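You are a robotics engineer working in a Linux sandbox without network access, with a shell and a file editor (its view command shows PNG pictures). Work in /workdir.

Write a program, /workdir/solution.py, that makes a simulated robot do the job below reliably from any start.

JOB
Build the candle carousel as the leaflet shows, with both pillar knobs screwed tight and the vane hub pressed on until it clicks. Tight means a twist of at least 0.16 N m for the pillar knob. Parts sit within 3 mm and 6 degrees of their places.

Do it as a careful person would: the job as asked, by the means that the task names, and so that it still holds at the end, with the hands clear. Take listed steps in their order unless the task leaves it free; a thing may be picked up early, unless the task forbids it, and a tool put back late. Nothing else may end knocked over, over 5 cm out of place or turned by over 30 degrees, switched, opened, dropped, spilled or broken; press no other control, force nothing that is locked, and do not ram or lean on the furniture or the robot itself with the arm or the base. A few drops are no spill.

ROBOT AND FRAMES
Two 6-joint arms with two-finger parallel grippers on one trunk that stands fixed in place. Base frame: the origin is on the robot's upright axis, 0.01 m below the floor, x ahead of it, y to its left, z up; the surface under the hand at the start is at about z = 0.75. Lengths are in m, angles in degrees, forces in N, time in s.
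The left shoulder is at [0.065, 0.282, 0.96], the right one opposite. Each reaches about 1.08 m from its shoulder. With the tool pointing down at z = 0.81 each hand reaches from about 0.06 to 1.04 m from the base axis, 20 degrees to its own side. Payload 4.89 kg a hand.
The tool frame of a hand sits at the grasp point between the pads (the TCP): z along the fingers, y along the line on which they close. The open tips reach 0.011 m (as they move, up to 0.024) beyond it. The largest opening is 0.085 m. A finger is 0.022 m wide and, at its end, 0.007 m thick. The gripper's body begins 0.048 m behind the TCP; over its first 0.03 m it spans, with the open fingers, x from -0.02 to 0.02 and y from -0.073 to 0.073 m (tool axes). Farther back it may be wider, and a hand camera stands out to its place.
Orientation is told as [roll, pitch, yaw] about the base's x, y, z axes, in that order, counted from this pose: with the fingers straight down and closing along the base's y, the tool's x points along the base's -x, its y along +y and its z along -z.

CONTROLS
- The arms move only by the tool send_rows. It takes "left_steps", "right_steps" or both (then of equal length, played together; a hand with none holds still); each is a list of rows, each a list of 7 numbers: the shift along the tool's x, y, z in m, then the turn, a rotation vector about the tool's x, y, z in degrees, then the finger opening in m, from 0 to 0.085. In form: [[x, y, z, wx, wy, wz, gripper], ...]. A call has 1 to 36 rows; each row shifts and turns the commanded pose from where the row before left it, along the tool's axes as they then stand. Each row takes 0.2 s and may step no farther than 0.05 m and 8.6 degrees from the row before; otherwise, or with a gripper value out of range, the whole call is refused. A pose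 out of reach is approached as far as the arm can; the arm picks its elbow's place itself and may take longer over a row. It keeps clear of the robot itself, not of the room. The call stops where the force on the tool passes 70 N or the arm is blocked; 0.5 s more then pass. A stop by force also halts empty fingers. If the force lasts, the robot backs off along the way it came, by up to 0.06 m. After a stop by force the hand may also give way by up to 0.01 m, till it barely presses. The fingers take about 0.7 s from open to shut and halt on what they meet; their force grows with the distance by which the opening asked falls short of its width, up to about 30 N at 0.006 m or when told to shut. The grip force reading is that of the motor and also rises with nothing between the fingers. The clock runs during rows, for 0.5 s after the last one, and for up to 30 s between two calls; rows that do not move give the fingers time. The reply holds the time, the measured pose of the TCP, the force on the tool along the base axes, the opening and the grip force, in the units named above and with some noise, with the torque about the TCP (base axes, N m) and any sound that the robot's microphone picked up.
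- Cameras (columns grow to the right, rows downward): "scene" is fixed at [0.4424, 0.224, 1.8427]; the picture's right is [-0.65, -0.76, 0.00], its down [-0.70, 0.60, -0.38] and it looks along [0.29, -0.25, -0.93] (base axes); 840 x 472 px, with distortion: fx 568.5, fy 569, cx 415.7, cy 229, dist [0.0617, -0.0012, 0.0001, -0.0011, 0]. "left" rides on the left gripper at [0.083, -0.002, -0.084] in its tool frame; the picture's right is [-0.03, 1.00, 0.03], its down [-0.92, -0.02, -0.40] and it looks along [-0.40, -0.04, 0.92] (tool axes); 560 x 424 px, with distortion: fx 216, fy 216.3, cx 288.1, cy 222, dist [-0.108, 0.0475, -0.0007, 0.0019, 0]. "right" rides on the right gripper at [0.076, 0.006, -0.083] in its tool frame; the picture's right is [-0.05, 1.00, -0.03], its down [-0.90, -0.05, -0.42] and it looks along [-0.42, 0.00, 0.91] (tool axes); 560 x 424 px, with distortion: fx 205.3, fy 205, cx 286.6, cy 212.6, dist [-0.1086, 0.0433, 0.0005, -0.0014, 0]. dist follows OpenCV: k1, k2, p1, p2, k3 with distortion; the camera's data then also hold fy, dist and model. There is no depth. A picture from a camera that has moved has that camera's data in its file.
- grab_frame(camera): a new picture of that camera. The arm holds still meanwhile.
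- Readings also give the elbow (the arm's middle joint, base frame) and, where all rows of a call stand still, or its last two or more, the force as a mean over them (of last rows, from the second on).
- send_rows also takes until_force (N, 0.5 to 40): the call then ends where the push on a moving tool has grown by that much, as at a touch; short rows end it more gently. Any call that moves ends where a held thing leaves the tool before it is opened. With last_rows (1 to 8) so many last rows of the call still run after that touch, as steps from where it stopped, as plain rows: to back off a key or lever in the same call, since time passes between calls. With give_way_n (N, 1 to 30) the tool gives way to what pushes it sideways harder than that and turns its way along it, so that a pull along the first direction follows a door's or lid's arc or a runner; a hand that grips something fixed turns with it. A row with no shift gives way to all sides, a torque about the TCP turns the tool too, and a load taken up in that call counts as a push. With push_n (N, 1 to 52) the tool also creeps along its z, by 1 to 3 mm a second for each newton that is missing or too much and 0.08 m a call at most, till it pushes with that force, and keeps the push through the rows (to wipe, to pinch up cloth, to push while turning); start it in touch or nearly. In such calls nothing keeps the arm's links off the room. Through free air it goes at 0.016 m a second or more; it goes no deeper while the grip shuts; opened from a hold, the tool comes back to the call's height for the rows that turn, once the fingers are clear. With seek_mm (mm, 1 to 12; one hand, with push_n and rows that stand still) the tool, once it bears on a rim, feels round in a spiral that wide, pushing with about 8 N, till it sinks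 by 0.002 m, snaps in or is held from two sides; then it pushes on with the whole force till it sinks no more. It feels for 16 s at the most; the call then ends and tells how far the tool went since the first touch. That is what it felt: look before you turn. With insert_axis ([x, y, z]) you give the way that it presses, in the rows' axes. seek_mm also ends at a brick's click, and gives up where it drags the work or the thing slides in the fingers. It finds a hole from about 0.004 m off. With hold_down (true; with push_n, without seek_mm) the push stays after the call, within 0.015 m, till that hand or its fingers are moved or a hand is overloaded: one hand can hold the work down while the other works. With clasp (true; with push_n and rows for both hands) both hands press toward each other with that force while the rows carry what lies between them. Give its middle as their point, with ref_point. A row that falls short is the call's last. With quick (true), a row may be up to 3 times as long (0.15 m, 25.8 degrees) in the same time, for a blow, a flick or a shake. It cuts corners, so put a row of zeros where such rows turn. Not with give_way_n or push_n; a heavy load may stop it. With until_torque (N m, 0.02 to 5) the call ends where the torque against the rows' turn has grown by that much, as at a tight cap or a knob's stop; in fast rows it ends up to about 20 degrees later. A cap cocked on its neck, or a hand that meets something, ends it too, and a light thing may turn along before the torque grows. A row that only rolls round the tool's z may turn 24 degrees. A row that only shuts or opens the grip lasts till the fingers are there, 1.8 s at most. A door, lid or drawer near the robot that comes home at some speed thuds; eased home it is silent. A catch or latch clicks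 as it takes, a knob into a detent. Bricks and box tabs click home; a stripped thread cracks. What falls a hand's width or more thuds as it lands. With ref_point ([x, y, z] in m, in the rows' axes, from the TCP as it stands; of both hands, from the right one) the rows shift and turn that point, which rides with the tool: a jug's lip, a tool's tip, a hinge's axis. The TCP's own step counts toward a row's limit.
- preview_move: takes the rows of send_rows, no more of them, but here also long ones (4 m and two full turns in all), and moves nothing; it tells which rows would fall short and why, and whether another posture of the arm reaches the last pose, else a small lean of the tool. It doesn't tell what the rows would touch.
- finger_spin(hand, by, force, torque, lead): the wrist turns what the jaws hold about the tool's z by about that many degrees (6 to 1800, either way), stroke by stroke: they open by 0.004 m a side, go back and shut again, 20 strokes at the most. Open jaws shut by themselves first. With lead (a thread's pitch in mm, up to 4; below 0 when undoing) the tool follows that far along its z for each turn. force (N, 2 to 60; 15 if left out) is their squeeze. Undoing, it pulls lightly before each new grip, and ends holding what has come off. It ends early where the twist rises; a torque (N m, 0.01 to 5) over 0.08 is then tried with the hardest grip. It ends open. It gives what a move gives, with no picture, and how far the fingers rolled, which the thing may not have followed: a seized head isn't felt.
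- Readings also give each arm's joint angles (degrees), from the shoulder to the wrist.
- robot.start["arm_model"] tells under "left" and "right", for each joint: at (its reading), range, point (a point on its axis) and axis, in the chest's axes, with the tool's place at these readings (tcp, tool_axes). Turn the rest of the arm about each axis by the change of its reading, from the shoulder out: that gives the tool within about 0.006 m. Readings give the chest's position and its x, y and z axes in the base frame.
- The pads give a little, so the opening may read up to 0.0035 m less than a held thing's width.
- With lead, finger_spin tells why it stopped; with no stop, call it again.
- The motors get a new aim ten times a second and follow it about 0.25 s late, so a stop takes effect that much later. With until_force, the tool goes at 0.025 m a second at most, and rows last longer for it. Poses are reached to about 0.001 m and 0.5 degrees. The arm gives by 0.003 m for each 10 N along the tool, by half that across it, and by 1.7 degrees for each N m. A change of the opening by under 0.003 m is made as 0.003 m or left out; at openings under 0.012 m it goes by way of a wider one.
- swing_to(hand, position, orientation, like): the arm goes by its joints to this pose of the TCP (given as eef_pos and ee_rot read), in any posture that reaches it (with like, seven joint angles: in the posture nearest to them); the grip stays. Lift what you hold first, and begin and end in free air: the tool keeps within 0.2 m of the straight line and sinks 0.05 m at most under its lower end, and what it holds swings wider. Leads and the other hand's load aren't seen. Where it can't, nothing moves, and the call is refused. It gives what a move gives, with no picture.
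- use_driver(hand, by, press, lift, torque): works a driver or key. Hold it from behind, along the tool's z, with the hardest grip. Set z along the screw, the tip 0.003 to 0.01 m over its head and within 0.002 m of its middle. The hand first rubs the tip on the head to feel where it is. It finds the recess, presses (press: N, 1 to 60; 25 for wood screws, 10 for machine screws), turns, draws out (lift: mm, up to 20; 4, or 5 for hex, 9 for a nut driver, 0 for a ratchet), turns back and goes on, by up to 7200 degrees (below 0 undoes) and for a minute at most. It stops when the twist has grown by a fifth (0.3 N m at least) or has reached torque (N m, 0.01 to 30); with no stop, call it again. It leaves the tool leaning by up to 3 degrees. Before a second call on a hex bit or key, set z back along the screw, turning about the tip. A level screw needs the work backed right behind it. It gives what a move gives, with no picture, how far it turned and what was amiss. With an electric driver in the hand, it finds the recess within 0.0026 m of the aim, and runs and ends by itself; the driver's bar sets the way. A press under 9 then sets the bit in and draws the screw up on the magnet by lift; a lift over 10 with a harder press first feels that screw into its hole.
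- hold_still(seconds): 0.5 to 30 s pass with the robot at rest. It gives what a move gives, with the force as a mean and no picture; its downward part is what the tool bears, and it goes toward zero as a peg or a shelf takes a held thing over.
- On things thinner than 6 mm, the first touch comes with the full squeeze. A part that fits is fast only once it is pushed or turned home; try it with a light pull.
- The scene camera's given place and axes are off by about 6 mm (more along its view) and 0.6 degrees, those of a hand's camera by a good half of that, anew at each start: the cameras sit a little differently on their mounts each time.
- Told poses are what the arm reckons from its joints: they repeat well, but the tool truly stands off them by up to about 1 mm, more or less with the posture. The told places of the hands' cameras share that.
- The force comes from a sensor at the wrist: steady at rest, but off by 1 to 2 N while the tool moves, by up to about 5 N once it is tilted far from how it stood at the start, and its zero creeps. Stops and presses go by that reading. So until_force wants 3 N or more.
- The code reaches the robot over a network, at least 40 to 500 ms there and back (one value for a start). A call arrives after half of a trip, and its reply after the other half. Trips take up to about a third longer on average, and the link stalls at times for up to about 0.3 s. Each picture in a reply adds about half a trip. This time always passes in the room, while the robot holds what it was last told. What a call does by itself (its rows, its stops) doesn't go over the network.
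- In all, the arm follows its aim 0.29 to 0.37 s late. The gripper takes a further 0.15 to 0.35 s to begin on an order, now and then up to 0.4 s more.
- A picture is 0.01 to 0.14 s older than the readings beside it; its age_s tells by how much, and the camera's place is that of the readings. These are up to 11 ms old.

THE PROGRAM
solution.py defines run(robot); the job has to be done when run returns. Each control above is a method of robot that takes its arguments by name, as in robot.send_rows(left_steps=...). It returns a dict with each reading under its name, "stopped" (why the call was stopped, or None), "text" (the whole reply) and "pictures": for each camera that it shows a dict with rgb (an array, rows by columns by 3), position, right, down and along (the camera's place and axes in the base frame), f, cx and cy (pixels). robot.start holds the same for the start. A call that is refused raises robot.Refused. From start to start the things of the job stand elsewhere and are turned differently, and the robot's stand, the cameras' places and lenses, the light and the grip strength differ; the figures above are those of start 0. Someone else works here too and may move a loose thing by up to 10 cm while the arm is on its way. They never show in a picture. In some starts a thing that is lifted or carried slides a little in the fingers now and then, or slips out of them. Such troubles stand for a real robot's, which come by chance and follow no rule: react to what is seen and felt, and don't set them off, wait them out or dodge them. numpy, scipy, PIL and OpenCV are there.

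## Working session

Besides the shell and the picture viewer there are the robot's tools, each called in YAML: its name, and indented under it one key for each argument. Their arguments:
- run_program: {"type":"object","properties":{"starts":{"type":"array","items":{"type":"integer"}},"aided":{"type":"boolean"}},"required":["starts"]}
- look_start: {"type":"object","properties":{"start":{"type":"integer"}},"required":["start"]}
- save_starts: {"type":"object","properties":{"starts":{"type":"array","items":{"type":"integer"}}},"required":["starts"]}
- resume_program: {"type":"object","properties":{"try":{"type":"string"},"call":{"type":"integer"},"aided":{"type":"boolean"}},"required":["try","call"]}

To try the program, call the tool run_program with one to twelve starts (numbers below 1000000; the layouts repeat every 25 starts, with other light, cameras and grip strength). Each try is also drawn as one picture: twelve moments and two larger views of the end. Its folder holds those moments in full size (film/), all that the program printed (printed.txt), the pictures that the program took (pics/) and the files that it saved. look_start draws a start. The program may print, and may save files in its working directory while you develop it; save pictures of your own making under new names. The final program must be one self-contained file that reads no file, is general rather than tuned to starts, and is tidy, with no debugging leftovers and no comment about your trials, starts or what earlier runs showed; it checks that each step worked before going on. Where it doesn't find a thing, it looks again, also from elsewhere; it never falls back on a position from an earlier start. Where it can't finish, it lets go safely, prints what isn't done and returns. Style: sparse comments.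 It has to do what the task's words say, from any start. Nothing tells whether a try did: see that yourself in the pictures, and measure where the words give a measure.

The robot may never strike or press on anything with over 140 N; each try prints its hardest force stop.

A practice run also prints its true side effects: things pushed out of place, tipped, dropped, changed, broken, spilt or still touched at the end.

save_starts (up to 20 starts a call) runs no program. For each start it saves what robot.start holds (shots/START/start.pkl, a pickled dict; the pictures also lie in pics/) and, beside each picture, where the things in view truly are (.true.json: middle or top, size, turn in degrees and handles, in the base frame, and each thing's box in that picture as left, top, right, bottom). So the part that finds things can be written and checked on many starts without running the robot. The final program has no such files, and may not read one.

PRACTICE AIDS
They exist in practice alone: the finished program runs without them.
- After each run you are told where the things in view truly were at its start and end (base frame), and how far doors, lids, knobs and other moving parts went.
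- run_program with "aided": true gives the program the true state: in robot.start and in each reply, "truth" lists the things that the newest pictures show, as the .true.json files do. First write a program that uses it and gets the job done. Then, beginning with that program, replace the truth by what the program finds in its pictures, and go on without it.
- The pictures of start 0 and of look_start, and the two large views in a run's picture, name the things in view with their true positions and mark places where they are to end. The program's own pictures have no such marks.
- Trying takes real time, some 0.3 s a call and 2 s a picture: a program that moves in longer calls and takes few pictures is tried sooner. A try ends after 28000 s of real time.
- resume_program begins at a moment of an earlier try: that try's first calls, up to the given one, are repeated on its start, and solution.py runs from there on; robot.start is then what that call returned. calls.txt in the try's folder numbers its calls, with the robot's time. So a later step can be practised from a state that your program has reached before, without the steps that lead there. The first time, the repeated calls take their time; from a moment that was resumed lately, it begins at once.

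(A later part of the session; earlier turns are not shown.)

```bash
cd /workdir && cat src/09_build.py
```

```text
# ---------------------------------------------------------------- building

Seats = collections.namedtuple("Seats", "bearer poses entry")
SEATS = {
    "tealight": Seats("base", [frame(cup * MM) for cup in CUPS], 6.5 * MM),
    "turntable": Seats("base", [frame(Z * 22 * MM)], 18 * MM),
    "tree": Seats("turntable", [frame(peg * MM) for peg in PEGS], 10.5 * MM),
    "snowman": Seats("turntable", [frame(peg * MM) for peg in PEGS], 10.5 * MM),
    "pillar": Seats("base", [frame((rod + Z * 22) * MM) for rod in RODS], 134 * MM),
    "crossbar": Seats("base", [frame(Z * 134 * MM)], 46 * MM),
    "knob": Seats("base", [frame((rod + Z * 151.8) * MM) for rod in RODS], 4.5 * MM),
    "hub": Seats("base", [frame(Z * 166 * MM)], 14 * MM),
    "vane": Seats("hub", [frame(polar(20, a, 14.7) * MM, Z * a) for a in np.arange(6) * 60 * DEG], 11.5 * MM),
}
GUIDES = {"crossbar": ["turntable"], "knob": ["crossbar"], "hub": ["crossbar", "turntable"],
          "tree": ["turntable"], "snowman": ["turntable"], "vane": ["hub"]}
PLUGS = "tealight", "turntable", "vane"
SLACK = {"tealight": 3.3 * MM, "knob": 2.0 * MM, "hub": 4.5 * MM}
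PLAY = {"base": freedom(3, 0, 0, 2), "turntable": freedom(0, 0, 2.5, 8), "crossbar": freedom(0.3, 0, 0, 0.2),
        "hub": freedom(0.7, 0.3, 0.5, 8)}
IN_FINGERS = np.array([3 * MM, 0.4 * MM, 3 * MM, 0.5 * DEG, 5 * DEG, 0.5 * DEG])
Rotor = collections.namedtuple("Rotor", "period grip_height grip_width")
ROTORS = {"turntable": Rotor(120, 138 * MM, 5.6 * MM), "hub": Rotor(60, 29.5 * MM, 14 * MM)}
SPINDLE_TIP = Z * 158 * MM
KNOB_TORQUE, KNOB_LEAD, KNOB_TRAVEL = 0.21, 1.25, 7.5 * MM
DROOP = frame(Z * 0.3 * MM, Y * 3 * DEG)


class Builder(Worker):
    """Follows the leaflet."""

    def mounted(self, kind):
        return [t for t in self.scene.all(kind) if isinstance(t.parent, Thing)]

    def to_do(self):
        return [kind for kind in LEAFLET if len(self.mounted(kind)) < KIT[kind]]

    def build(self):
        self.survey()
        tries, inspected = collections.Counter(), False
        while self.to_do() or not inspected:
            step = (self.to_do() or ["inspection"])[0]
            tries[step] += 1
            if tries[step] > 24 + 8 * KIT.get(step, 0):
                raise Unfinished(f"too many tries at the {step}")
            try:
                self.find_lost()
                if not self.to_do():
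                    inspected = self.inspect()
                elif self.base_is_handy(spare=-6 * MM * bool(self.mounted("tealight"))) or self.mounted("turntable"):
                    self.advance(step)
                else:
                    self.shift_base()
            except Trouble as trouble:
                print(f"Trying again: {trouble}.")

    def withdraw(self):
        """Puts down whatever is in hand and takes both arms clear."""
        if arm := self.holder():
            with contextlib.suppress(Trouble, Unfinished):
                self.stage(arm.held)
        if arm := self.holder():
            with contextlib.suppress(Trouble):
                arm.shift(Z * (self.scene.height - arm.held.place[2]), 4 * MM, until_force=3)
                self.release(arm)
        for arm in self.arms * 2:
            with contextlib.suppress(Trouble):
                self.travel(arm, arm.rest)

    def inspect(self):
        hub, views = self.the("hub"), []
        for _ in range(2):
            views.append(self.peer(hub.place, views))
        self.locate(views, [self.the("base"), hub])
        for vane in self.mounted("vane"):
            self.check(vane, views, [self.the("base"), hub])
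        return True

    def base_is_handy(self, pose=None, spare=0.0):
        """Whether the main arm reaches the knobs and the hub with its fingers straight down."""
        pose = self.the("base").pose if pose is None else pose
        places = apply(pose, np.array([RODS[0] + Z * 205, RODS[1] + Z * 205, Z * 250]) * MM)
        outward = unit((pose[:3, 3] - self.main.root) * (1, 1, 0))
        return all(self.main.joints(tool_pose(place + outward * (spare + 0.008), heading(outward))) is not None
                   for place in places)

    def shift_base(self):
        """One step toward a base within reach: clears a part out of its way, or else carries it."""
        if arm := self.holder():
            return self.stage(arm.held)
        base = self.the("base")
        space = self.space(base, *self.mounted("tealight"))
        for place, blockers in self.sites(base):
            goals = [pose for spin in sorted(spins(180, 15), key=lambda spin: -spin[0, 0])
                     if self.base_is_handy(pose := shifted(base.pose @ spin, place - base.place), 0.012)]
            move = goals and space.move(self.arms, base, base.pose, base.sunk, goals[:1], base.sunk, True)
            if move and blockers:
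                self.reserved = np.vstack([apply(frame(p), base.shape.cloud) for p in np.linspace(base.place, place, 4)])
                return self.stage(blockers[0])
            if move:
                self.pick(move)
                return self.set_down(move.arm, move.goal)
        raise Unfinished("the base can't be brought within reach")

    def sites(self, base):
        """Places for the base, the best first, each with the parts that lie in the way to it."""
        floor = Floor(self.table, np.zeros((0, 3)))
        spots = floor.spots[floor.room(ring(0.085, 0)) > 0]
        reach = {arm: norm(spots - arm.root[:2], axis=1) for arm in self.arms}
        ways = spots - base.place[:2]
        costs = 10 * norm(ways, axis=1) + 99 * (reach[self.main] > 0.86) + (reach[self.other(self.main)] > 0.86)
        blocked = {}
        for thing in self.scene.things:
            if thing is not base:
                points = apply(thing.pose, thing.shape.cloud)[:, :2] - base.place[:2]
                points = points[thin(points, 8 * MM)]
                shares = np.clip(ways @ points.T / ((ways * ways).sum(1)[:, None] + 1e-9), 0, 1)
                distance = norm(points - shares[..., None] * ways[:, None], axis=2).min(1)
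                blocked[thing] = distance < min(0.115, norm(points, axis=1).min() - MM)
                small = thing.kind in SEATS and thing.kind not in TALL
                costs += blocked[thing] * (0.7 if small else 99)
                costs += 0.4 * (thing.kind in SEATS) * ramp(cdist(ways, points).min(1), 0.15, 0.115)
        for k in np.argsort(costs)[:(costs < 99).sum()]:
            yield np.array([*spots[k], self.scene.height]), [t for t in blocked if blocked[t][k]]

    def free_seats(self, kind):
        bearer = self.the(SEATS[kind].bearer)
        taken = [t.local[:3, 3] for t in self.scene.things if t.parent is bearer]
        return [bearer.pose @ seat for seat in SEATS[kind].poses
                if all(norm(seat[:3, 3] - place) > 10 * MM for place in taken)]

    def mounting(self, thing, start, limit=math.inf):
        seats, rise = self.free_seats(thing.kind), SEATS[thing.kind].entry + HOVER
        return self.space(thing).move(self.arms, thing, start, thing.sunk, seats, rise, True, limit)

    def advance(self, kind):
        """One step toward the next part of this kind: picks one up, or sets the one in hand in place."""
        if arm := self.holder():
            wanted = arm.held.kind == kind
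            if wanted and arm.grasp.final and arm.misses < 2:
                if put := self.delivery(arm, self.free_seats(kind), SEATS[kind].entry + HOVER):
                    return self.mount(arm, put[1])
            return self.stage(arm.held, onward=wanted)
        loose = [t for t in self.scene.all(kind) if not t.parent]
        loose.sort(key=lambda t: self.space(t).covers(t) + norm(t.place - self.the("base").place))
        best = None
        for thing in loose:
            best = self.turning(thing, thing.pose, best[0] - 1 if best else math.inf) or best
            if best and best[0] < 4.5:
                break
        if best and best[1]:
            return self.turn_rotor(self.the(SEATS[kind].bearer), best[1])
        if best:
            return self.pick(best[2])
        return self.stage(next((t for t in loose if self.space(t).grip(self.arms, t)), loose[0]), onward=True)

    def delivery(self, arm, goals, rise):
        """(cost, goal) for the thing in hand. If it has slid, it may have to be let go a little above."""
        space, thing = self.space(arm.held), arm.held
        for short in (0, 2.5 * MM, 6 * MM)[:2 + (rise == HOVER)]:
            poses = [shifted(goal, Z * short) for goal in goals]
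            if put := space.easiest(arm, thing.kind, arm.grasp, inverse(thing.local), poses, rise - short):
                return put[0], shifted(put[1], -Z * short)
        return None

    def turning(self, thing, start, limit=math.inf):
        """(cost, angle, move): the best way to mount a thing, after turning the rotor by that angle."""
        bearer, best = self.the(SEATS[thing.kind].bearer), None
        before = bearer.local
        for angle in sorted(range(-180, 180, 20), key=abs) if bearer.kind in ROTORS else [0]:
            bearer.local = before @ frame(turn=Z * angle * DEG)
            effort = bool(angle) + abs(angle) / 600
            if move := self.mounting(thing, start, limit - effort):
                limit = move.cost + effort
                best = limit, angle * DEG, move
        bearer.local = before
        return best

    def stage(self, thing, onward=False, depth=0):
        """Picks a thing up, or lays it down, on its way to a better spot on the table."""
        arm, space, options = self.holder(), self.space(thing), []
        if thing.kind in TOPS:
            return self.set_down(arm, frame((*thing.place[:2], self.scene.height), Z * heading(thing.pose[:3, 0])))
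        if not arm and not space.grip(self.arms, thing):
            return self.make_room(thing, depth)
        for spot in self.spots(thing, space):
            limit = min([40] + [cost for cost, _ in options])
            if arm:
                move = self.delivery(arm, [spot], HOVER)
            else:
                move = space.move(self.arms, thing, thing.pose, thing.sunk, [spot], HOVER, False, limit)
            if move:
                then = onward and self.turning(thing, spot, min(20, limit - move[0]))
                options.append((move[0] + (then[0] if then else 20 * onward), move))
        if not options:
            raise Unfinished(f"there is no way to lay the {thing.kind} down")
        move = cheapest(options)[1]
        return self.set_down(arm, move[1]) if arm else self.pick(move)

    def make_room(self, thing, depth):
        blockers, move = self.blockers(thing)
        parts = [t for t in blockers if t.kind != "rack"]
        if parts and depth < 2:
            balls = move.arm.body(thing.pose @ move.hold)
            self.reserved = np.vstack([ring(ball[3] * share, 0, ball[:3]) for ball in balls[20:] for share in (0.5, 1)])
            return self.stage(parts[0], depth=depth + 1)
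        if not any(self.shift_rack(rack, thing, set(blockers) - {rack}) for rack in blockers if rack not in parts):
            raise Unfinished(f"there is no room to grip the {thing.kind}")
        return None

    def turn_rotor(self, rotor, angle):
        before, (_, height, width) = rotor.local, ROTORS[rotor.kind]
        place = apply(rotor.pose, Z * (height + tip_reach(width)))
        arm = self.main
        pose = tool_pose(place, heading(place - arm.root) - angle / 2)
        arm.grip = width + 0.024
        self.travel(arm, shifted(pose, Z * 0.03), [turned(pose, Z * angle * k / 4, place) for k in range(5)])
        self.locate([self.look(arm)], [self.the("base"), rotor])
        place = apply(rotor.pose, Z * (height + tip_reach(width)))
        arm.move(shifted(pose, place - pose[:3, 3]), until_force=6)
        arm.set_grip(0)
        arm.move(turned(arm.aim, Z * angle, place))
        rotor.local = before @ frame(turn=Z * angle)
        arm.set_grip(width + 0.024)
        arm.shift(Z * 0.03)
        self.locate([self.look(arm)], [self.the("base"), rotor])

    def watch(self, arm, point, then):
        """Sets the other hand's camera where it sees the held thing meet its seat from the side."""
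        watcher, thing, space = self.other(arm), arm.held, self.space()
        balls = np.vstack([arm.body(pose) for pose in [arm.aim, *then]])
        low = shifted(arm.pose, -Z * 0.012)
        solids = [(t.shape, low @ t.local if t is thing else t.pose) for t in self.scene.things]
        solids.append((arm.hand(arm.opening).shape, low))
        chosen = np.argsort(norm(thing.shape.skin[:200], axis=1))[:90]
        skin = apply(low @ thing.local, thing.shape.skin[chosen] + 2 * MM * thing.shape.normals[chosen])
        seat = ring(6 * MM, (3 if thing.kind in PLUGS else -4) * MM, point)
        candidates = [(watcher.aim, point - apply(watcher.aim, watcher.lens[:3, 3]))]
        ahead = unit(candidates[0][1]) @ (watcher.aim @ watcher.lens)[:3, :3]
        candidates = candidates * int(ahead[2] > 0.85 and -0.4 < ahead[1] < -0.05)
        candidates += outlooks(watcher, point, (8, 18, 28, 40, 55), (0.17, 0.21, 0.26, 0.33))
        options = sorted((6 * norm(sight) - 2 * min(0.8, abs(unit(sight) @ low[:3, 1])) + watcher.effort(pose), k)
                         for k, (pose, sight) in enumerate(candidates))
        watcher.grip, rated = WIDE, []
        for cost, k in options:
            pose, sight = candidates[k]
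            if len(rated) > 3 and cost > min(rated)[0]:
                break
            if apart(watcher, [pose], balls, 0.03) and space.room(watcher, pose) > TRANSIT + 4 * MM:
                seen = [in_sight(point - sight, points, solids, balls[:ARM_BALLS]).mean() for points in (skin, seat)]
                rated.append((cost + ramp(seen[0], 0.3, 0) + 1.5 * ramp(seen[1], 0.6, 0), k))
        for _, k in sorted(rated)[:6]:
            pose = candidates[k][0]
            legs = [[]] if pose is watcher.aim else space.route(watcher, pose, 0, arm.body(arm.aim))
            if legs:
                for leg in legs:
                    self.go(watcher, leg)
                return [arm, watcher]
        return [arm]

    def riders(self, rotor):
        return [t for t in self.scene.things if t.parent is rotor and rotor.kind in ROTORS]

    def play(self, part):
        return freedom(0, 0, 0.1, 8) if part.kind == "turntable" and self.mounted("crossbar") else PLAY[part.kind]

    def measure(self, views, guides, thing=None):
        """Fits the guiding parts and the thing over them together, so that the cameras' errors cancel."""
        parts = [(t, t.local, np.eye(4), self.play(t)) for t in guides]
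        if thing and thing.parent in self.arms:
            thing.parent.settle()
            pad = frame(thing.parent.grasp.pad)
            parts.append((thing, pad, inverse(pad) @ thing.local, IN_FINGERS))
        elif thing:
            parts.append((thing, thing.local, np.eye(4), freedom(1, 1, 3, 3)))
        tolds, sigmas = [view.told for view in views], np.array([part[3] for part in parts])

        def update(x):
            changes = np.zeros(sigmas.shape)
            changes[sigmas > 0] = x[3 * len(views):]
            for view, told, shift in zip(views, tolds, x[:3 * len(views)].reshape(-1, 3)):
                view.told = shifted(told, shift)
            for (part, before, after, _), change in zip(parts, changes):
                part.local = before @ frame(change[:3], change[3:]) @ after

        shown = dict.fromkeys(t for part in parts for t in [part[0], *self.riders(part[0])])
        focus = thing and apply(thing.pose, np.array([Z * 0] + RODS * (thing.kind == "crossbar")) * MM)
        solve(list(itertools.product(shown, views)), update, [0.7 * MM] * 3 * len(views) + [*sigmas[sigmas > 0]],
              self.scene.things, COARSE, focus)
        return [agreement(part[0], views, self.scene.things) for part in parts]

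    def locate(self, views, guides, thing=None):
        """Measures the guiding parts and a held thing, searching farther for whichever doesn't fit."""
        things, parts = self.scene.things, guides + [thing] * bool(thing)
        befores = [part.local for part in parts]
        scores = self.measure(views, guides, thing)
        for part, before, score in zip(parts, befores, scores):
            if score > 0.55:
                continue
            if part is thing:
                pad = frame(thing.parent.grasp.pad)
                starts = [pad @ frame((x * MM, 0, z * MM), Y * turn * DEG) @ inverse(pad) @ before
                          for x, z, turn in itertools.product((-6, 0, 6), (0, 8), (-24, -10, 0, 10, 24))]
                axes, play = thing.parent.pose @ pad, IN_FINGERS
            else:
                period = ROTORS[part.kind].period if part.kind in ROTORS else 20
                starts = [before @ spin for spin in spins(period, period / 8)] * (part.kind != "crossbar")
                axes, play = part.pose, self.play(part)
            trials = [(-score - 0.06, part.local)]
            for part.local in starts:
                trials.append((-refine(part, views, play, things, axes, reaches=(8, 6, 4, 2)), part.local))
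            part.local = cheapest(trials)[1]
        for rotor in [part for part in guides if self.riders(part)]:
            trials, fitted = [], rotor.local
            for angle in range(0, 360, ROTORS[rotor.kind].period):
                rotor.local = fitted @ frame(turn=Z * angle * DEG)
                fit = sum(rating(rider, views, things) for rider in self.riders(rotor))
                trials.append((0.25 * bool(angle) - fit, rotor.local))
            rotor.local = cheapest(trials)[1]
        if min(scores) <= 0.55 and self.measure(views, guides, thing)[0] < 0.3 and not guides[0].alarms:
            guides[0].lost = True
            raise Trouble("the base has been moved")

    def mount(self, arm, goal):
        thing, kind = arm.held, arm.held.kind
        bearer, entry = self.the(SEATS[kind].bearer), SEATS[kind].entry
        guides = [self.the(name) for name in ["base", *GUIDES.get(kind, [])]]
        seat, pose = inverse(bearer.pose) @ goal, goal @ inverse(thing.local)
        hover, then = shifted(pose, Z * (entry + HOVER)), [pose, backed(pose)]
        aside = pose[:3, 1] * math.copysign(0.035, pose[:3, 1] @ (arm.root - pose[:3, 3]))
        then += {"crossbar": [shifted(hover, aside)], "knob": [pose @ spin for spin in spins(360, 30)]}.get(kind, [])
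        self.shunned.append(pose)
        arm.misses, arm.clicks = arm.misses + 1, 0
        self.travel(arm, hover, then)
        cameras = self.watch(arm, goal[:3, 3] + Z * entry, then)

        def target():
            return bearer.pose @ seat

        def spindle():
            return shifted(target(), (apply(guides[1].pose, SPINDLE_TIP) - target()[:3, 3]) * (1, 1, 0))

        try:
            self.locate([self.look(camera) for camera in cameras], guides, thing)
            if kind == "crossbar":
                self.engage(cameras, guides, spindle, entry, 30 * MM, aside)
                turntable, entry = guides.pop(), 22.5 * MM
                turntable.local = frame(turntable.local[:3, 3], Z * heading(turntable.local[:3, 0]))
            self.engage(cameras, guides, target, entry)
        except Trouble:
            if arm.held:
                arm.shift(Z * max(0, hover[2, 3] - arm.aim[2, 3]), 0.006)
            raise
        if kind == "hub":
            self.press_home(arm)
        if kind == "knob":
            self.tighten(arm)
        self.release(arm)
        thing.attach(bearer)
        thing.local = seat @ {"vane": DROOP, "knob": frame(-Z * KNOB_TRAVEL)}.get(kind, np.eye(4))
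        views = [self.look(camera) for camera in cameras]
        if kind in ("knob", "hub"):
            self.locate(views, guides + [thing] * (kind == "hub"))
        else:
            self.check(thing, views, guides)
        self.start_afresh()
        for view in views:
            self.audit(view)

    def check(self, thing, views, guides):
        """Sees whether a mounted thing sits in its place. If not, it counts as loose again."""
        seat = thing.local
        for thorough in (False, True):
            if thorough:
                thing.local = seat
                self.locate(views, guides)
            score = self.measure(views, guides, thing)[-1]
            off = inverse(seat) @ thing.local
            if score > (0.3 if thorough else 0.5) and norm(off[:3, 3]) < 3 * MM and lean(off) < 6 * DEG:
                thing.local = seat @ frame(turn=turn_of(off) * (thing.kind in PLAY))
                return
        thing.attach(None)
        thing.sunk, thing.lost = SEATS[thing.kind].entry + 12 * MM, score < 0.5
        raise Trouble(f"the {thing.kind} does not sit right")

    def engage(self, cameras, guides, target, entry, end=0.0, aside=0):
        """Lines the held thing up over its seat and lowers it by touch until it is `end` above it."""
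        arm = cameras[0]
        thing = arm.held
        slack = SLACK.get(thing.kind, 2.3 * MM)

        def over(height, offset):
            pose = shifted(target(), Z * height + offset) @ inverse(thing.local)
            if arm.joints(pose) is None or gap(pose, arm.aim)[1] > 10 * DEG:
                arm.misses -= 0.6
                raise Trouble(f"the {thing.kind} or its seat has turned")
            arm.move(pose, 4 * MM, until_force=6)
            arm.trim(thing.local[:3, 3], target()[:3, 3] + offset)

        def left():
            return thing.place[2] - target()[2, 3] - end

        for attempt in range(4):
            over(entry + 5 * MM, aside)
            self.locate([self.look(camera) for camera in cameras], guides, thing)
            over(entry + 3 * MM, polar(1.2 * MM * (attempt > 1), attempt * math.pi + arm.misses * 1.6))
            arm.shift(-Z * min(left() + 2.5 * MM * (not end), 0.024), 1.5 * MM, until_force=4.5)
            stalls = int(left() > entry - end - 1.5 * MM)
            while left() > (slack if stalls else 1.2 * MM) and stalls < 3:
                before = left()
                if stalls != 1:
                    far = left() > 0.02
                    arm.shift(-Z * (left() - 0.01 if far else left() + 2.5 * MM), (4 if far else 1.5) * MM,
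                              until_force=7, give_way_n=2)
                elif SEATS[thing.kind].bearer == "base" and not end and (attempt or left() < entry - 4 * MM):
                    arm.seek()
                elif left() > entry - end - 1.5 * MM:
                    break
                stalls = stalls + 1 if before - left() < 1.5 * MM else 0
            if left() < slack:
                return
            arm.shift(Z * (entry - end + 5 * MM - left()), 0.006)
        raise Trouble(f"the {thing.kind} does not go in")

    def press_home(self, arm):
        light = arm.force[2]
        for _ in range(18):
            if not arm.clicks and arm.force[2] - light < 52:
                arm.shift(-Z * 2 * MM)
        arm.move(seated := arm.pose)
        if not arm.clicks:
            if arm.shift(Z * 0.03, 2 * MM, until_force=5):
                raise Trouble("the hub did not click")
            arm.move(seated, 2 * MM)

    def tighten(self, arm):
        knob, top = arm.let_go(), arm.pose[2, 3]
        for _ in range(6):
            arm.spin(by=1800, force=15, torque=KNOB_TORQUE, lead=KNOB_LEAD)
            if arm.stopped:
                break
        if "torque asked" not in (arm.stopped or ""):
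            raise Unfinished("a knob does not come tight")
        arm.held = knob


def run(robot):
    builder = Builder(robot)
    try:
        builder.build()
        print("The carousel is built.")
    except (Trouble, Unfinished, robot.Refused) as reason:
        print(f"Stopped, as {reason}. Not done: {', '.join(builder.to_do()) or 'the last look at the vanes'}.")
    builder.withdraw()
```

```bash
cd /workdir && cat src/04_vision.py src/05_find.py
```

```text
# ------------------------------------------------------------------ vision

class Thing:
    """A part. Its pose rides with its parent: the hand or the part that bears it."""

    def __init__(self, kind, pose):
        self.kind, self.shape = kind, SHAPES[kind]
        self.parent, self.local = None, pose
        self.rating, self.lost, self.alarms, self.strayed = 0.0, False, 0, np.zeros(3)
        self.sunk = {"turntable": 30, "pillar": 32, "base": 5, "rack": 2}.get(kind, 18) * MM

    @property
    def pose(self):
        return self.parent.pose @ self.local if self.parent else self.local

    @pose.setter
    def pose(self, pose):
        self.local = inverse(self.parent.pose) @ pose if self.parent else pose

    def attach(self, parent):
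        pose = self.pose
        self.parent = parent
        self.pose = pose

    def rides(self, other):
        return isinstance(self.parent, Thing) and (self.parent is other or self.parent.rides(other))

    @property
    def place(self):
        return self.pose[:3, 3]

    @property
    def middle(self):
        return apply(self.pose, self.shape.middle)


class View:
    """A picture with its camera. `mount.fix` corrects the camera's told pose."""

    MIX = np.float32([[0.30, 0.55, 0.15], [0.9, -0.9, 0.0], [0.3, 0.3, -0.6]])

    def __init__(self, picture, mount, blockers=(), balls=np.zeros((0, 4))):
        self.rgb, self.mount, self.blockers, self.balls = picture["rgb"], mount, list(blockers), balls
        self.told = frame(picture["position"])
        self.told[:3, :3] = np.column_stack([picture[k] for k in ("right", "down", "along")])
        self.focal = np.array([picture["f"], picture.get("fy", picture["f"])])
        self.centre = np.array([picture["cx"], picture["cy"]])
        self.dist = np.array(picture.get("dist", np.zeros(5)), float)
        self.size = np.array(self.rgb.shape[1::-1])
        self.image = cv2.GaussianBlur(np.float32(self.rgb) @ self.MIX.T, (0, 0), 0.5)

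    @property
    def pose(self):
        return self.told @ self.mount.fix

    @property
    def eye(self):
        return self.pose[:3, 3]

    def project(self, points):
        q = apply(inverse(self.pose), points)
        depth = np.maximum(q[..., 2], 1e-3)
        x, y = q[..., 0] / depth, q[..., 1] / depth
        k1, k2, p1, p2, k3 = self.dist
        rr = np.minimum(x * x + y * y, 5.0)
        scale = 1 + rr * (k1 + rr * (k2 + rr * k3))
        return np.stack([x * scale + 2 * p1 * x * y + p2 * (rr + 2 * x * x),
                         y * scale + 2 * p2 * x * y + p1 * (rr + 2 * y * y)], -1) * self.focal + self.centre

    def rays(self, pixels):
        flat = (np.reshape(pixels, (-1, 1, 2)) - self.centre) / self.focal
        flat = cv2.undistortPointsIter(flat, np.eye(3), self.dist, None, None, (3, 30, 1e-7))[:, 0]
        return unit(np.column_stack([flat, np.ones(len(flat))]) @ self.pose[:3, :3].T)

    def at_height(self, pixels, z):
        rays = self.rays(pixels)
        return self.eye + rays * ((z - self.eye[2]) / np.minimum(rays[:, 2:], -1e-3))

    def contains(self, pixels, border=6):
        return ((pixels > border) & (pixels < self.size - border)).all(-1)

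    def unblocked(self, points, others=()):
        solids = self.blockers + [(t.shape, t.pose) for t in others]
        return self.contains(self.project(points)) & in_sight(self.eye, points, solids, self.balls)

    def open_field(self):
        grid = np.stack(np.meshgrid(*(np.arange(3.5, n, 8) for n in self.size)), -1)
        free = self.unblocked(self.eye + 0.3 * self.rays(grid)).reshape(grid.shape[:2])
        return cv2.resize(cv2.erode(np.float32(free), None), tuple(self.size))

    def colours(self, pixels=None):
        """How much these pixels, or all, look like wood, white, red, green and brown."""
        rgb = cv2.blur(self.rgb, (3, 3)) if pixels is None else sample(self.rgb, pixels[None])
        r, g, b = cv2.split((np.float32(rgb) + 2) / np.float32(self.mount.white))
        table = np.float32(self.mount.table / self.mount.white)
        red, yellow = np.log(r / g), np.log(g / b)
        light = ramp(g, table[1] + 0.08, table[1] + 0.20)
        return cv2.merge([
            light * np.maximum(ramp(red + yellow, 0.16, 0.28), 0.8 * np.float32(rgb[..., 0] > 248))
            * ramp(red, 0.40, 0.30),
            light * ramp(red + yellow, 0.30, 0.18),
            ramp(red, 0.55, 0.78) * ramp(r, 0.2, 0.3),
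            ramp(red, -0.1, -0.3) * ramp(yellow, 0.0, 0.18),
            ramp(red, 0.22, 0.32) * ramp(red, 0.78, 0.62) * ramp(yellow, 0.1, 0.22) * ramp(r / table[0], 1.1, 1.5)])


def in_sight(eye, points, solids, balls):
    rays, to = unit(points - eye), balls[:, :3] - eye
    along = np.clip(rays @ to.T, 0, norm(points - eye, axis=-1, keepdims=True))
    free = ((to * to).sum(1) - 2 * along * (rays @ to.T) + along ** 2 > balls[:, 3] ** 2).all(-1)
    for shape, pose in solids:
        to = apply(pose, shape.middle) - eye
        near = free & (to @ to - (rays @ to) ** 2 < (shape.radius + 3 * MM) ** 2)
        if near.any():
            back = inverse(pose)
            free[near] = ~shape.hides(apply(back, eye), apply(back, points[near]), 1.2 * MM)
    return free


def ramp(values, zero, one):
    return np.minimum(np.maximum((values - float(zero)) / float(one - zero), 0), 1)


def sample(image, pixels):
    return cv2.remap(image, np.float32(pixels), None, cv2.INTER_LINEAR, borderMode=cv2.BORDER_REPLICATE)


class Outline:
    """The edge points of a thing that one view should show, and the edges found near them."""

    def __init__(self, thing, view, others):
        self.thing, self.view = thing, view
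        eye = apply(inverse(thing.pose), view.eye)
        chosen = thing.shape.outline(eye, 1.5 * norm(eye - thing.shape.middle) / view.focal[0])
        others = [t for t in others if t is not thing]
        chosen = chosen[view.unblocked(apply(thing.pose, thing.shape.points[chosen]), others)]
        self.points, self.tangents = thing.shape.points[chosen], thing.shape.tangents[chosen]

    def pixels(self):
        return self.view.project(apply(self.thing.pose, self.points))

    def search(self, reach):
        pixels = self.pixels()
        along = unit(self.view.project(apply(self.thing.pose, self.points + 0.1 * MM * self.tangents)) - pixels)
        self.normals = along[:, ::-1] * (1, -1)
        steps = np.arange(-reach - 1, reach + 1.01, 0.5)
        line = pixels[:, None] + steps[:, None] * self.normals[:, None]
        colours = sum(sample(self.view.image, line + side * along[:, None]) for side in (-0.7, 0.7)) / 2
        slope = norm(colours[:, 2:] - colours[:, :-2], axis=2)
        before, here, after, steps = slope[:, :-2], slope[:, 1:-1], slope[:, 2:], steps[2:-2]
        peaks = np.where((here >= before) & (here > after), here, 0)
        best = np.arange(len(pixels)), (peaks * np.exp(-(steps / reach) ** 2)).argmax(1)
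        bend = np.minimum(before[best] - 2 * here[best] + after[best], -1e-6)
        offset = steps[best[1]] + np.clip(0.25 * (before[best] - after[best]) / bend, -0.25, 0.25)
        self.found = pixels + offset[:, None] * self.normals
        self.strength = np.clip((peaks[best] - 2.0) / 8.0, 0, 1)
        self.contrast = (colours[:, 3:-1, 0] - colours[:, 1:-3, 0])[best] / 60

    def misses(self):
        return ((self.pixels() - self.found) * self.normals).sum(1)


def solve(pairs, update, sigmas, others=(), reaches=(6, 4, 3, 2, 2), focus=None):
    """Fits the numbers that `update` applies, near zero by `sigmas`, to the edges of (thing, view) pairs."""
    sigmas = np.asarray(sigmas, float)
    x = np.zeros(len(sigmas))
    update(x)
    for reach in reaches:
        outlines = [o for o in (Outline(t, v, others) for t, v in pairs) if len(o.points) > 3]
        if not outlines:
            break
        for outline in outlines:
            outline.search(reach)

        def misses(at):
            update(at * sigmas)
            return np.concatenate([o.misses() for o in outlines])

        miss = misses(x)
        slopes = np.column_stack([(misses(x + 0.01 * e) - miss) / 0.01 for e in np.eye(len(x))])
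        strength = np.concatenate([o.strength for o in outlines])
        if focus is not None:
            points = np.vstack([apply(o.thing.pose, o.points) for o in outlines])
            strength = strength * 2 / (1 + (cdist(points, focus).min(1) / 0.05) ** 2)
        # Bright things look larger than they are, by an amount of each camera's own.
        glare = [np.concatenate([0.4 * o.contrast * (o.view.mount is mount) for o in outlines])
                 for mount in {o.view.mount for o in outlines}]
        slopes, known = np.column_stack([slopes, *glare]), np.pad(x, (0, len(glare)))
        step = np.zeros(len(known))
        for scale in (1.0, 0.5, 0.3, 0.2, 0.2):
            weighted = slopes.T * (strength / (1 + ((miss + slopes @ step) / (scale * reach)) ** 2))
            step = -np.linalg.solve(weighted @ slopes + np.eye(len(known)), weighted @ miss + known)
        x += step[:len(x)]
        update(x * sigmas)
    return x * sigmas


def refine(thing, views, sigmas, others=(), axes=None, **options):
    """Moves a thing onto its edges: by three shifts along `axes` and three turns about them."""
    axes = frame(thing.middle) if axes is None else axes
    local = inverse(axes) @ thing.pose
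    free = np.flatnonzero(sigmas)

    def update(x):
        change = np.zeros(6)
        change[free] = x
        thing.pose = axes @ frame(change[:3], change[3:]) @ local

    solve([(thing, v) for v in views], update, np.array(sigmas)[free], others, **options)
    return agreement(thing, views, others)


def agreement(thing, views, others=()):
    """The share of a thing's visible outline that lies on edges."""
    scores = []
    for view in views:
        outline = Outline(thing, view, others)
        if len(outline.points) > 3:
            slack = 0.7 + 0.3 * MM * view.focal[0] / norm(view.eye - thing.middle)
            outline.search(2)
            scores += list(outline.strength * np.exp(-(outline.misses() / slack) ** 2))
    return sum(scores) / (len(scores) + 5)




# ----------------------------------------------------------------- finding

def balance(mount, views, height):
    """Learns how this camera shows white and the table."""
    pixels = np.vstack([v.rgb[::4, ::4].reshape(-1, 3) for v in views]).astype(float)
    pixels = pixels[pixels.max(1) < 250]
    mount.white = pixels[pixels.min(1) >= np.percentile(pixels.min(1), 97)].mean(0)
    spots = block(np.arange(0.68, 0.95, 0.01), np.arange(-0.35, 0.35, 0.01), [height])
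    mount.table = np.median(np.vstack([
        sample(v.rgb, v.project(spots)[None])[0, v.unblocked(spots)] for v in views]), 0)


class Chart:
    """The colours that several views agree on, in level layers. Known things count for little."""

    CELL, LAYER = 3 * MM, 5 * MM

    def __init__(self, views, low, high, known=()):
        self.low = np.array(low[:2])
        self.size = np.ceil((np.array(high[:2]) - self.low) / self.CELL / 6).astype(int) * 6
        self.layers, self.maps = {}, []
        for view in views:
            colours = list(cv2.split(view.colours()))
            for thing in known:
                for colour, corners in thing.shape.painted:
                    corners = apply(thing.pose, corners)
                    if colour <= BROWN and (unit(corners - view.eye) @ view.pose[:3, 2]).min() > 0.2:
                        outline = cv2.convexHull(view.project(corners).round().astype(np.int32))
                        cap = cv2.fillConvexPoly(np.ones_like(colours[0]), outline, 0.35)
                        cv2.polylines(cap, [outline], True, 0.35, 2)
                        for like in (WOOD, WHITE) if colour == WHITE else [colour]:
                            colours[like] = np.minimum(colours[like], cap)
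            self.maps.append((view, [c * view.open_field for c in colours] + [view.open_field]))

    def layer(self, z, colour):
        key = round(z / self.LAYER), colour
        if key not in self.layers:
            xs, ys = (a + np.arange(2.5, n, 6) * self.CELL for a, n in zip(self.low, self.size))
            total = np.zeros((2, *self.size), np.float32)
            for view, images in self.maps:
                rows, columns = (np.flatnonzero(abs(a - b) < 0.5) for a, b in zip((xs, ys), view.eye))
                if len(rows) and len(columns):
                    grid = np.dstack(np.meshgrid(xs[rows], ys[columns], key[0] * self.LAYER, indexing="ij"))
                    pixels, weights = (cv2.resize(np.float32(a), None, fx=6, fy=6)
                                       for a in (view.project(grid), norm(grid - view.eye, axis=2) ** -3))
                    window = total[:, 6 * rows[0]:6 * rows[-1] + 6, 6 * columns[0]:6 * columns[-1] + 6]
                    window[0] += sample(images[colour], pixels) * weights
                    window[1] += sample(images[-1], pixels) * weights
            self.layers[key] = total[0] / (total[1] + 6)
        return self.layers[key]

    def score(self, shape, pose):
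        points = apply(pose, shape.skin[:40])
        cells = np.clip((points[:, :2] - self.low) / self.CELL, 0, self.size - 1).round().astype(int)
        return np.mean([self.layer(z, colour)[row, column]
                        for (row, column), z, colour in zip(cells, points[:, 2], shape.colours)])

    def proposals(self, shape, rest, period, count):
        """(score, pose) of the best places and turns for a shape that lies as in the pose `rest`."""
        skin = apply(rest, shape.skin)
        random = np.random.default_rng(0)
        chosen = shape.lit(rest)
        chosen = chosen[skin[chosen, 2] < skin[:, 2].min() + 0.115]
        skin, colours = skin[chosen], shape.colours[chosen]
        sources = np.arange(1500) % len(skin)
        halo = skin[sources] + unit(random.normal(size=(1500, 3)) * (1, 1, 0)) * 10 * MM
        back = inverse(rest)
        outside = np.flatnonzero(~shape.hides(apply(back, Z * 50), apply(back, halo - Z * 0.3), 4 * MM))[:40]
        probes = [probe for k, j in enumerate(outside) for probe in (
            (skin[k % len(skin)], colours[k % len(skin)], 1), (halo[j], colours[sources[j]], -1))]
        anchor = norm(skin - skin.mean(0), axis=1).argmin()
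        cells = np.argwhere(self.layer(skin[anchor, 2], colours[anchor]) > 0.25)
        turns = np.linspace(0, period, max(1, round(period * min(shape.radius, 0.1) / (8 * MM))), endpoint=False)
        which = np.tile(np.arange(len(turns)), len(cells))
        rows, columns = np.repeat(cells, len(turns), 0).T
        scores = np.zeros(len(which), np.float32)
        for k, (point, colour, sign) in enumerate(probes):
            step = complex(*(point - skin[anchor])[:2]) * np.exp(1j * turns) / self.CELL
            scores += sign * self.layer(point[2], colour)[
                np.clip(rows + step.real.round().astype(int)[which], 0, self.size[0] - 1),
                np.clip(columns + step.imag.round().astype(int)[which], 0, self.size[1] - 1)]
            if k % 8 == 7 and len(scores) > 9000:
                keep = np.argpartition(-scores, len(scores) // 3)[:len(scores) // 3]
                rows, columns, which, scores = rows[keep], columns[keep], which[keep], scores[keep]
        found = []
        while len(found) < count and len(scores) and scores.max() > 0.1 * len(outside):
            best = scores.argmax()
            place = self.low + np.array([rows[best], columns[best]]) * self.CELL
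            pose = frame((*place, 0), Z * turns[which[best]]) @ shifted(rest, skin[anchor] * (-1, -1, 0))
            found.append((scores[best] / len(outside), pose))
            close = np.hypot(rows - rows[best], columns - columns[best]) * self.CELL < 8 * MM + shape.radius / 4
            scores[close & (abs(wrap(turns - turns[which[best]])) < 30 * DEG)[which]] = 0
        return found


def best_views(thing, views, count):
    """The nearest views that show a thing, from differing sides."""
    points = apply(thing.pose, thing.shape.skin[:16])
    worth = np.array([v.unblocked(points).mean() ** 2 / norm(v.eye - thing.middle) ** 2 for v in views])
    sides = unit(np.array([v.eye - thing.middle for v in views]))
    chosen = []
    while len(chosen) < count and worth.max() > 0:
        chosen.append(worth.argmax())
        worth *= np.minimum(1, norm(sides - sides[chosen[-1]], axis=1) / 0.6)
    return [views[k] for k in chosen]


def sweep(thing, views, changes, others=()):
    """Gives a thing that change of pose, in its own axes, with which its edges agree best."""
    poses, scores = [thing.pose @ change for change in changes], []
    for thing.pose in poses:
        scores.append(agreement(thing, views, others))
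    thing.pose = poses[np.argmax(scores)]


def spins(period, step):
    return [frame(turn=Z * angle * DEG) for angle in np.arange(-period / 2, period / 2, step)]


def slides(reach):
    return [frame(Y * y * MM) for y in range(-reach, reach + 1, 3)]


def likeness(thing, views, others=()):
    """The share of a thing's visible skin that has its colour."""
    shape, pose, scores = thing.shape, thing.pose, []
    chosen = shape.lit(pose)[:120]
    points, normals = apply(pose, shape.skin[chosen]), shape.normals[chosen] @ pose[:3, :3].T
    for view in views:
        seen = (normals * unit(view.eye - points)).sum(1) > 0.3
        seen &= view.unblocked(points, [t for t in others if t is not thing])
        if seen.any():
            scores += list(view.colours(view.project(points))[0, seen, shape.colours[chosen][seen]])
    return sum(scores) / (len(scores) + 1)


def rating(thing, views, others=()):
    return agreement(thing, views, others) * min(1, 0.3 + likeness(thing, views, others))


def resting(kind, roll=0, pitch=0):
    pose = frame(turn=Y * pitch * DEG) @ frame(turn=X * roll * DEG)
    return shifted(pose, -Z * apply(pose, SHAPES[kind].points)[:, 2].min())


def freedom(across=0, up=0, tilt=0, turn=0):
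    return np.array([across * MM, across * MM, up * MM, tilt * DEG, tilt * DEG, turn * DEG])


KIT = {"base": 1, "leaflet": 1, "turntable": 1, "pillar": 2, "rack": 2, "stand": 1, "crossbar": 1,
       "tealight": 4, "hub": 1, "knob": 2, "tree": 2, "snowman": 1, "vane": 6}
PERIOD = {"leaflet": 360, "stand": 180, "rack": 180, "crossbar": 180, "vane": 360}
SWEEPS = {"base": spins(180, 2.5), "turntable": spins(120, 5), "hub": spins(60, 7.5),
          "leaflet": slides(120), "rack": slides(24), "stand": slides(24)}
TOPS = {"base": 22 * MM, "stand": 12 * MM, "rack": 20 * MM}
LYING_VANE = resting("vane", -35.5, 8.5)
FALLEN = {"vane": [(roll, 0) for roll in range(0, 360, 30)], "tree": [(0, 87), (0, 105)],
          "snowman": [(0, 86), (0, 97)], "pillar": [(0, 90)], "turntable": [(0, 30), (0, 108)],
          "hub": [(0, 90), (0, 137)], "knob": [(0, 90), (0, 180)], "tealight": [(0, 90)], "crossbar": [(90, 0)]}
TALL = "turntable", "pillar"
SURE = {"vane": 0.62, "leaflet": 0.6}
COARSE = 8, 6, 4, 3, 2, 2
TABLE = (0.42, -0.9), (1.25, 0.85)


class Scene:
    """The table's height and the things on it."""

    def __init__(self, height=0.745, things=()):
        self.height, self.things = height, list(things)

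    def all(self, kind):
        return [t for t in self.things if t.kind == kind]

    def ground(self, place):
        tops = [TOPS[t.kind] for t in self.things if t.kind in TOPS and t.shape.contains(
            apply(inverse(t.pose), [[*place[:2], self.height + TOPS[t.kind] - 2 * MM]]))[0]]
        return self.height + max(tops, default=0)

    def clashes(self, thing, others):
        points = apply(thing.pose, thing.shape.skin[:100] - 0.5 * MM * thing.shape.normals[:100])
        return any(t.shape.contains(apply(inverse(t.pose), points), 4 * MM * (t.kind == thing.kind)).mean() > 0.25
                   for t in others if norm(t.middle - thing.middle) < t.shape.radius + thing.shape.radius)

    def guesses(self, kind, chart, count, fallen):
        rests = [resting(kind, *angles) for angles in FALLEN.get(kind, [])] if fallen else [np.eye(4)]
        on_top = kind not in TOPS and kind != "leaflet" and (fallen or kind != "vane")
        found = []
        if kind == "vane" and not fallen:
            rests = [LYING_VANE]
            for rack, y, turn in itertools.product(self.all("rack"), (-72, 0, 72), range(0, 360, 90)):
                pose = rack.pose @ frame(np.array([-10, y, 20.5]) * MM, Z * turn * DEG) @ frame(turn=Y * 3 * DEG)
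                found.append((chart.score(SHAPES[kind], pose) - 0.1, Thing(kind, pose)))
        for rest, rise in itertools.product(rests, (0, 12 * MM, 21 * MM) if on_top else [0]):
            period = 360 if fallen else PERIOD.get(kind, 0)
            rest = shifted(rest, Z * (self.height + rise))
            for score, pose in chart.proposals(SHAPES[kind], rest, period * DEG, count):
                thing = Thing(kind, pose)
                borne = abs(self.ground(thing.middle) - self.height - rise) < 4 * MM
                if kind == "leaflet" and pose[0, 0] < 0.3:
                    continue
                if borne or not on_top or kind in ("vane", *TALL):
                    found.append((score, thing))
        return [thing for _, thing in sorted(found, key=lambda f: -f[0])]

    def judge(self, thing, views, fallen):
        """Fits a guess to the pictures and rates it."""
        views = best_views(thing, views, 4)
        tilt = 20 if fallen else 8 * (thing.kind == "vane")
        turn = 8 * (fallen or thing.kind in PERIOD)
        up = 6 if tilt or thing.kind in TALL else 0.3
        if thing.kind in SWEEPS:
            refine(thing, views, freedom(5, up, tilt, turn), self.things, reaches=(8, 5, 3))
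            sweep(thing, views[:3], SWEEPS[thing.kind], self.things)
            turn = 8
        refine(thing, views, freedom(5, up, tilt, turn), self.things, reaches=COARSE)
        if thing.kind in TALL and not fallen:
            rise = TOPS["stand"] * (thing.place[2] > self.height + TOPS["stand"] / 2)
            thing.pose = shifted(thing.pose, Z * (self.height + rise - thing.place[2]))
            refine(thing, views, freedom(3, 0, 0, turn), self.things, reaches=(3, 2))
        if thing.kind == "rack":
            sweep(thing, views, spins(360, 180))
        thing.rating = rating(thing, views, self.things)
        return thing.rating

    def search(self, kind, count, views, region=TABLE, hints=()):
        """Up to `count` things of a kind that are not yet in the scene."""
        rated, found, sure = [], [], []
        for fallen in (False, True):
            chart = Chart(views, *region, self.things + sure)
            for thing in [Thing(kind, pose) for pose in hints] + self.guesses(kind, chart, count + 7, fallen)[:24]:
                if not self.clashes(thing, sure) and self.judge(thing, views, fallen) > 0.7 * SURE.get(kind, 0.48):
                    rated.append(thing)
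                    found = []
                    for t in sorted(rated, key=lambda t: -t.rating):
                        if len(found) < count and not self.clashes(t, found + self.things):
                            found.append(t)
                    sure = [t for t in found if t.rating > SURE.get(kind, 0.48)]
                    if len(sure) == count:
                        return sure
        return found

    def calibrate(self, views, reaches, doubt=0.01):
        """Fits the cameras' mounts, the table's height and the places of the level things together."""
        things = [t for t in self.things if t.kind in ("base", "tealight", "rack", "crossbar", "hub")
                  and lean(t.pose) < DEG]
        mounts = list(dict.fromkeys(v.mount for v in views))
        fixes, poses, height = [m.fix for m in mounts], [t.pose for t in things], self.height

        def update(x):
            self.height = height + x[12]
            for mount, fix, change in zip(mounts, fixes, x[:12].reshape(2, 6)):
                mount.fix = fix @ frame(change[:3], change[3:])
            for thing, pose, (dx, dy, turn) in zip(things, poses, x[13:].reshape(-1, 3)):
                thing.pose = shifted(pose @ frame(turn=Z * turn), (dx, dy, x[12]))

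        pairs = [(t, v) for t in things for v in views if norm(v.eye - t.middle) < 0.5]
        solve(pairs, update, [*freedom(4, 6, 0.5, 0.5)] * 2 + [doubt] + [0.005, 0.005, 0.03] * len(things),
              self.things, reaches)

    def survey(self, views):
        for mount in {v.mount for v in views}:
            balance(mount, [v for v in views if v.mount is mount], self.height)
        chart = Chart(views, *TABLE)
        self.things = []
        for kind in ("tealight", "rack", "crossbar"):
            for thing in self.guesses(kind, chart, KIT[kind], False):
                if not self.clashes(thing, self.things):
                    self.things.append(thing)
        self.calibrate(views, (9, 7, 5, 3, 2))
        self.things = []
        self.complete(views)
        self.calibrate(views, (2, 2))

    def complete(self, views):
        for kind, count in KIT.items():
            if len(self.all(kind)) < count:
                self.things += self.search(kind, count - len(self.all(kind)), views)
```

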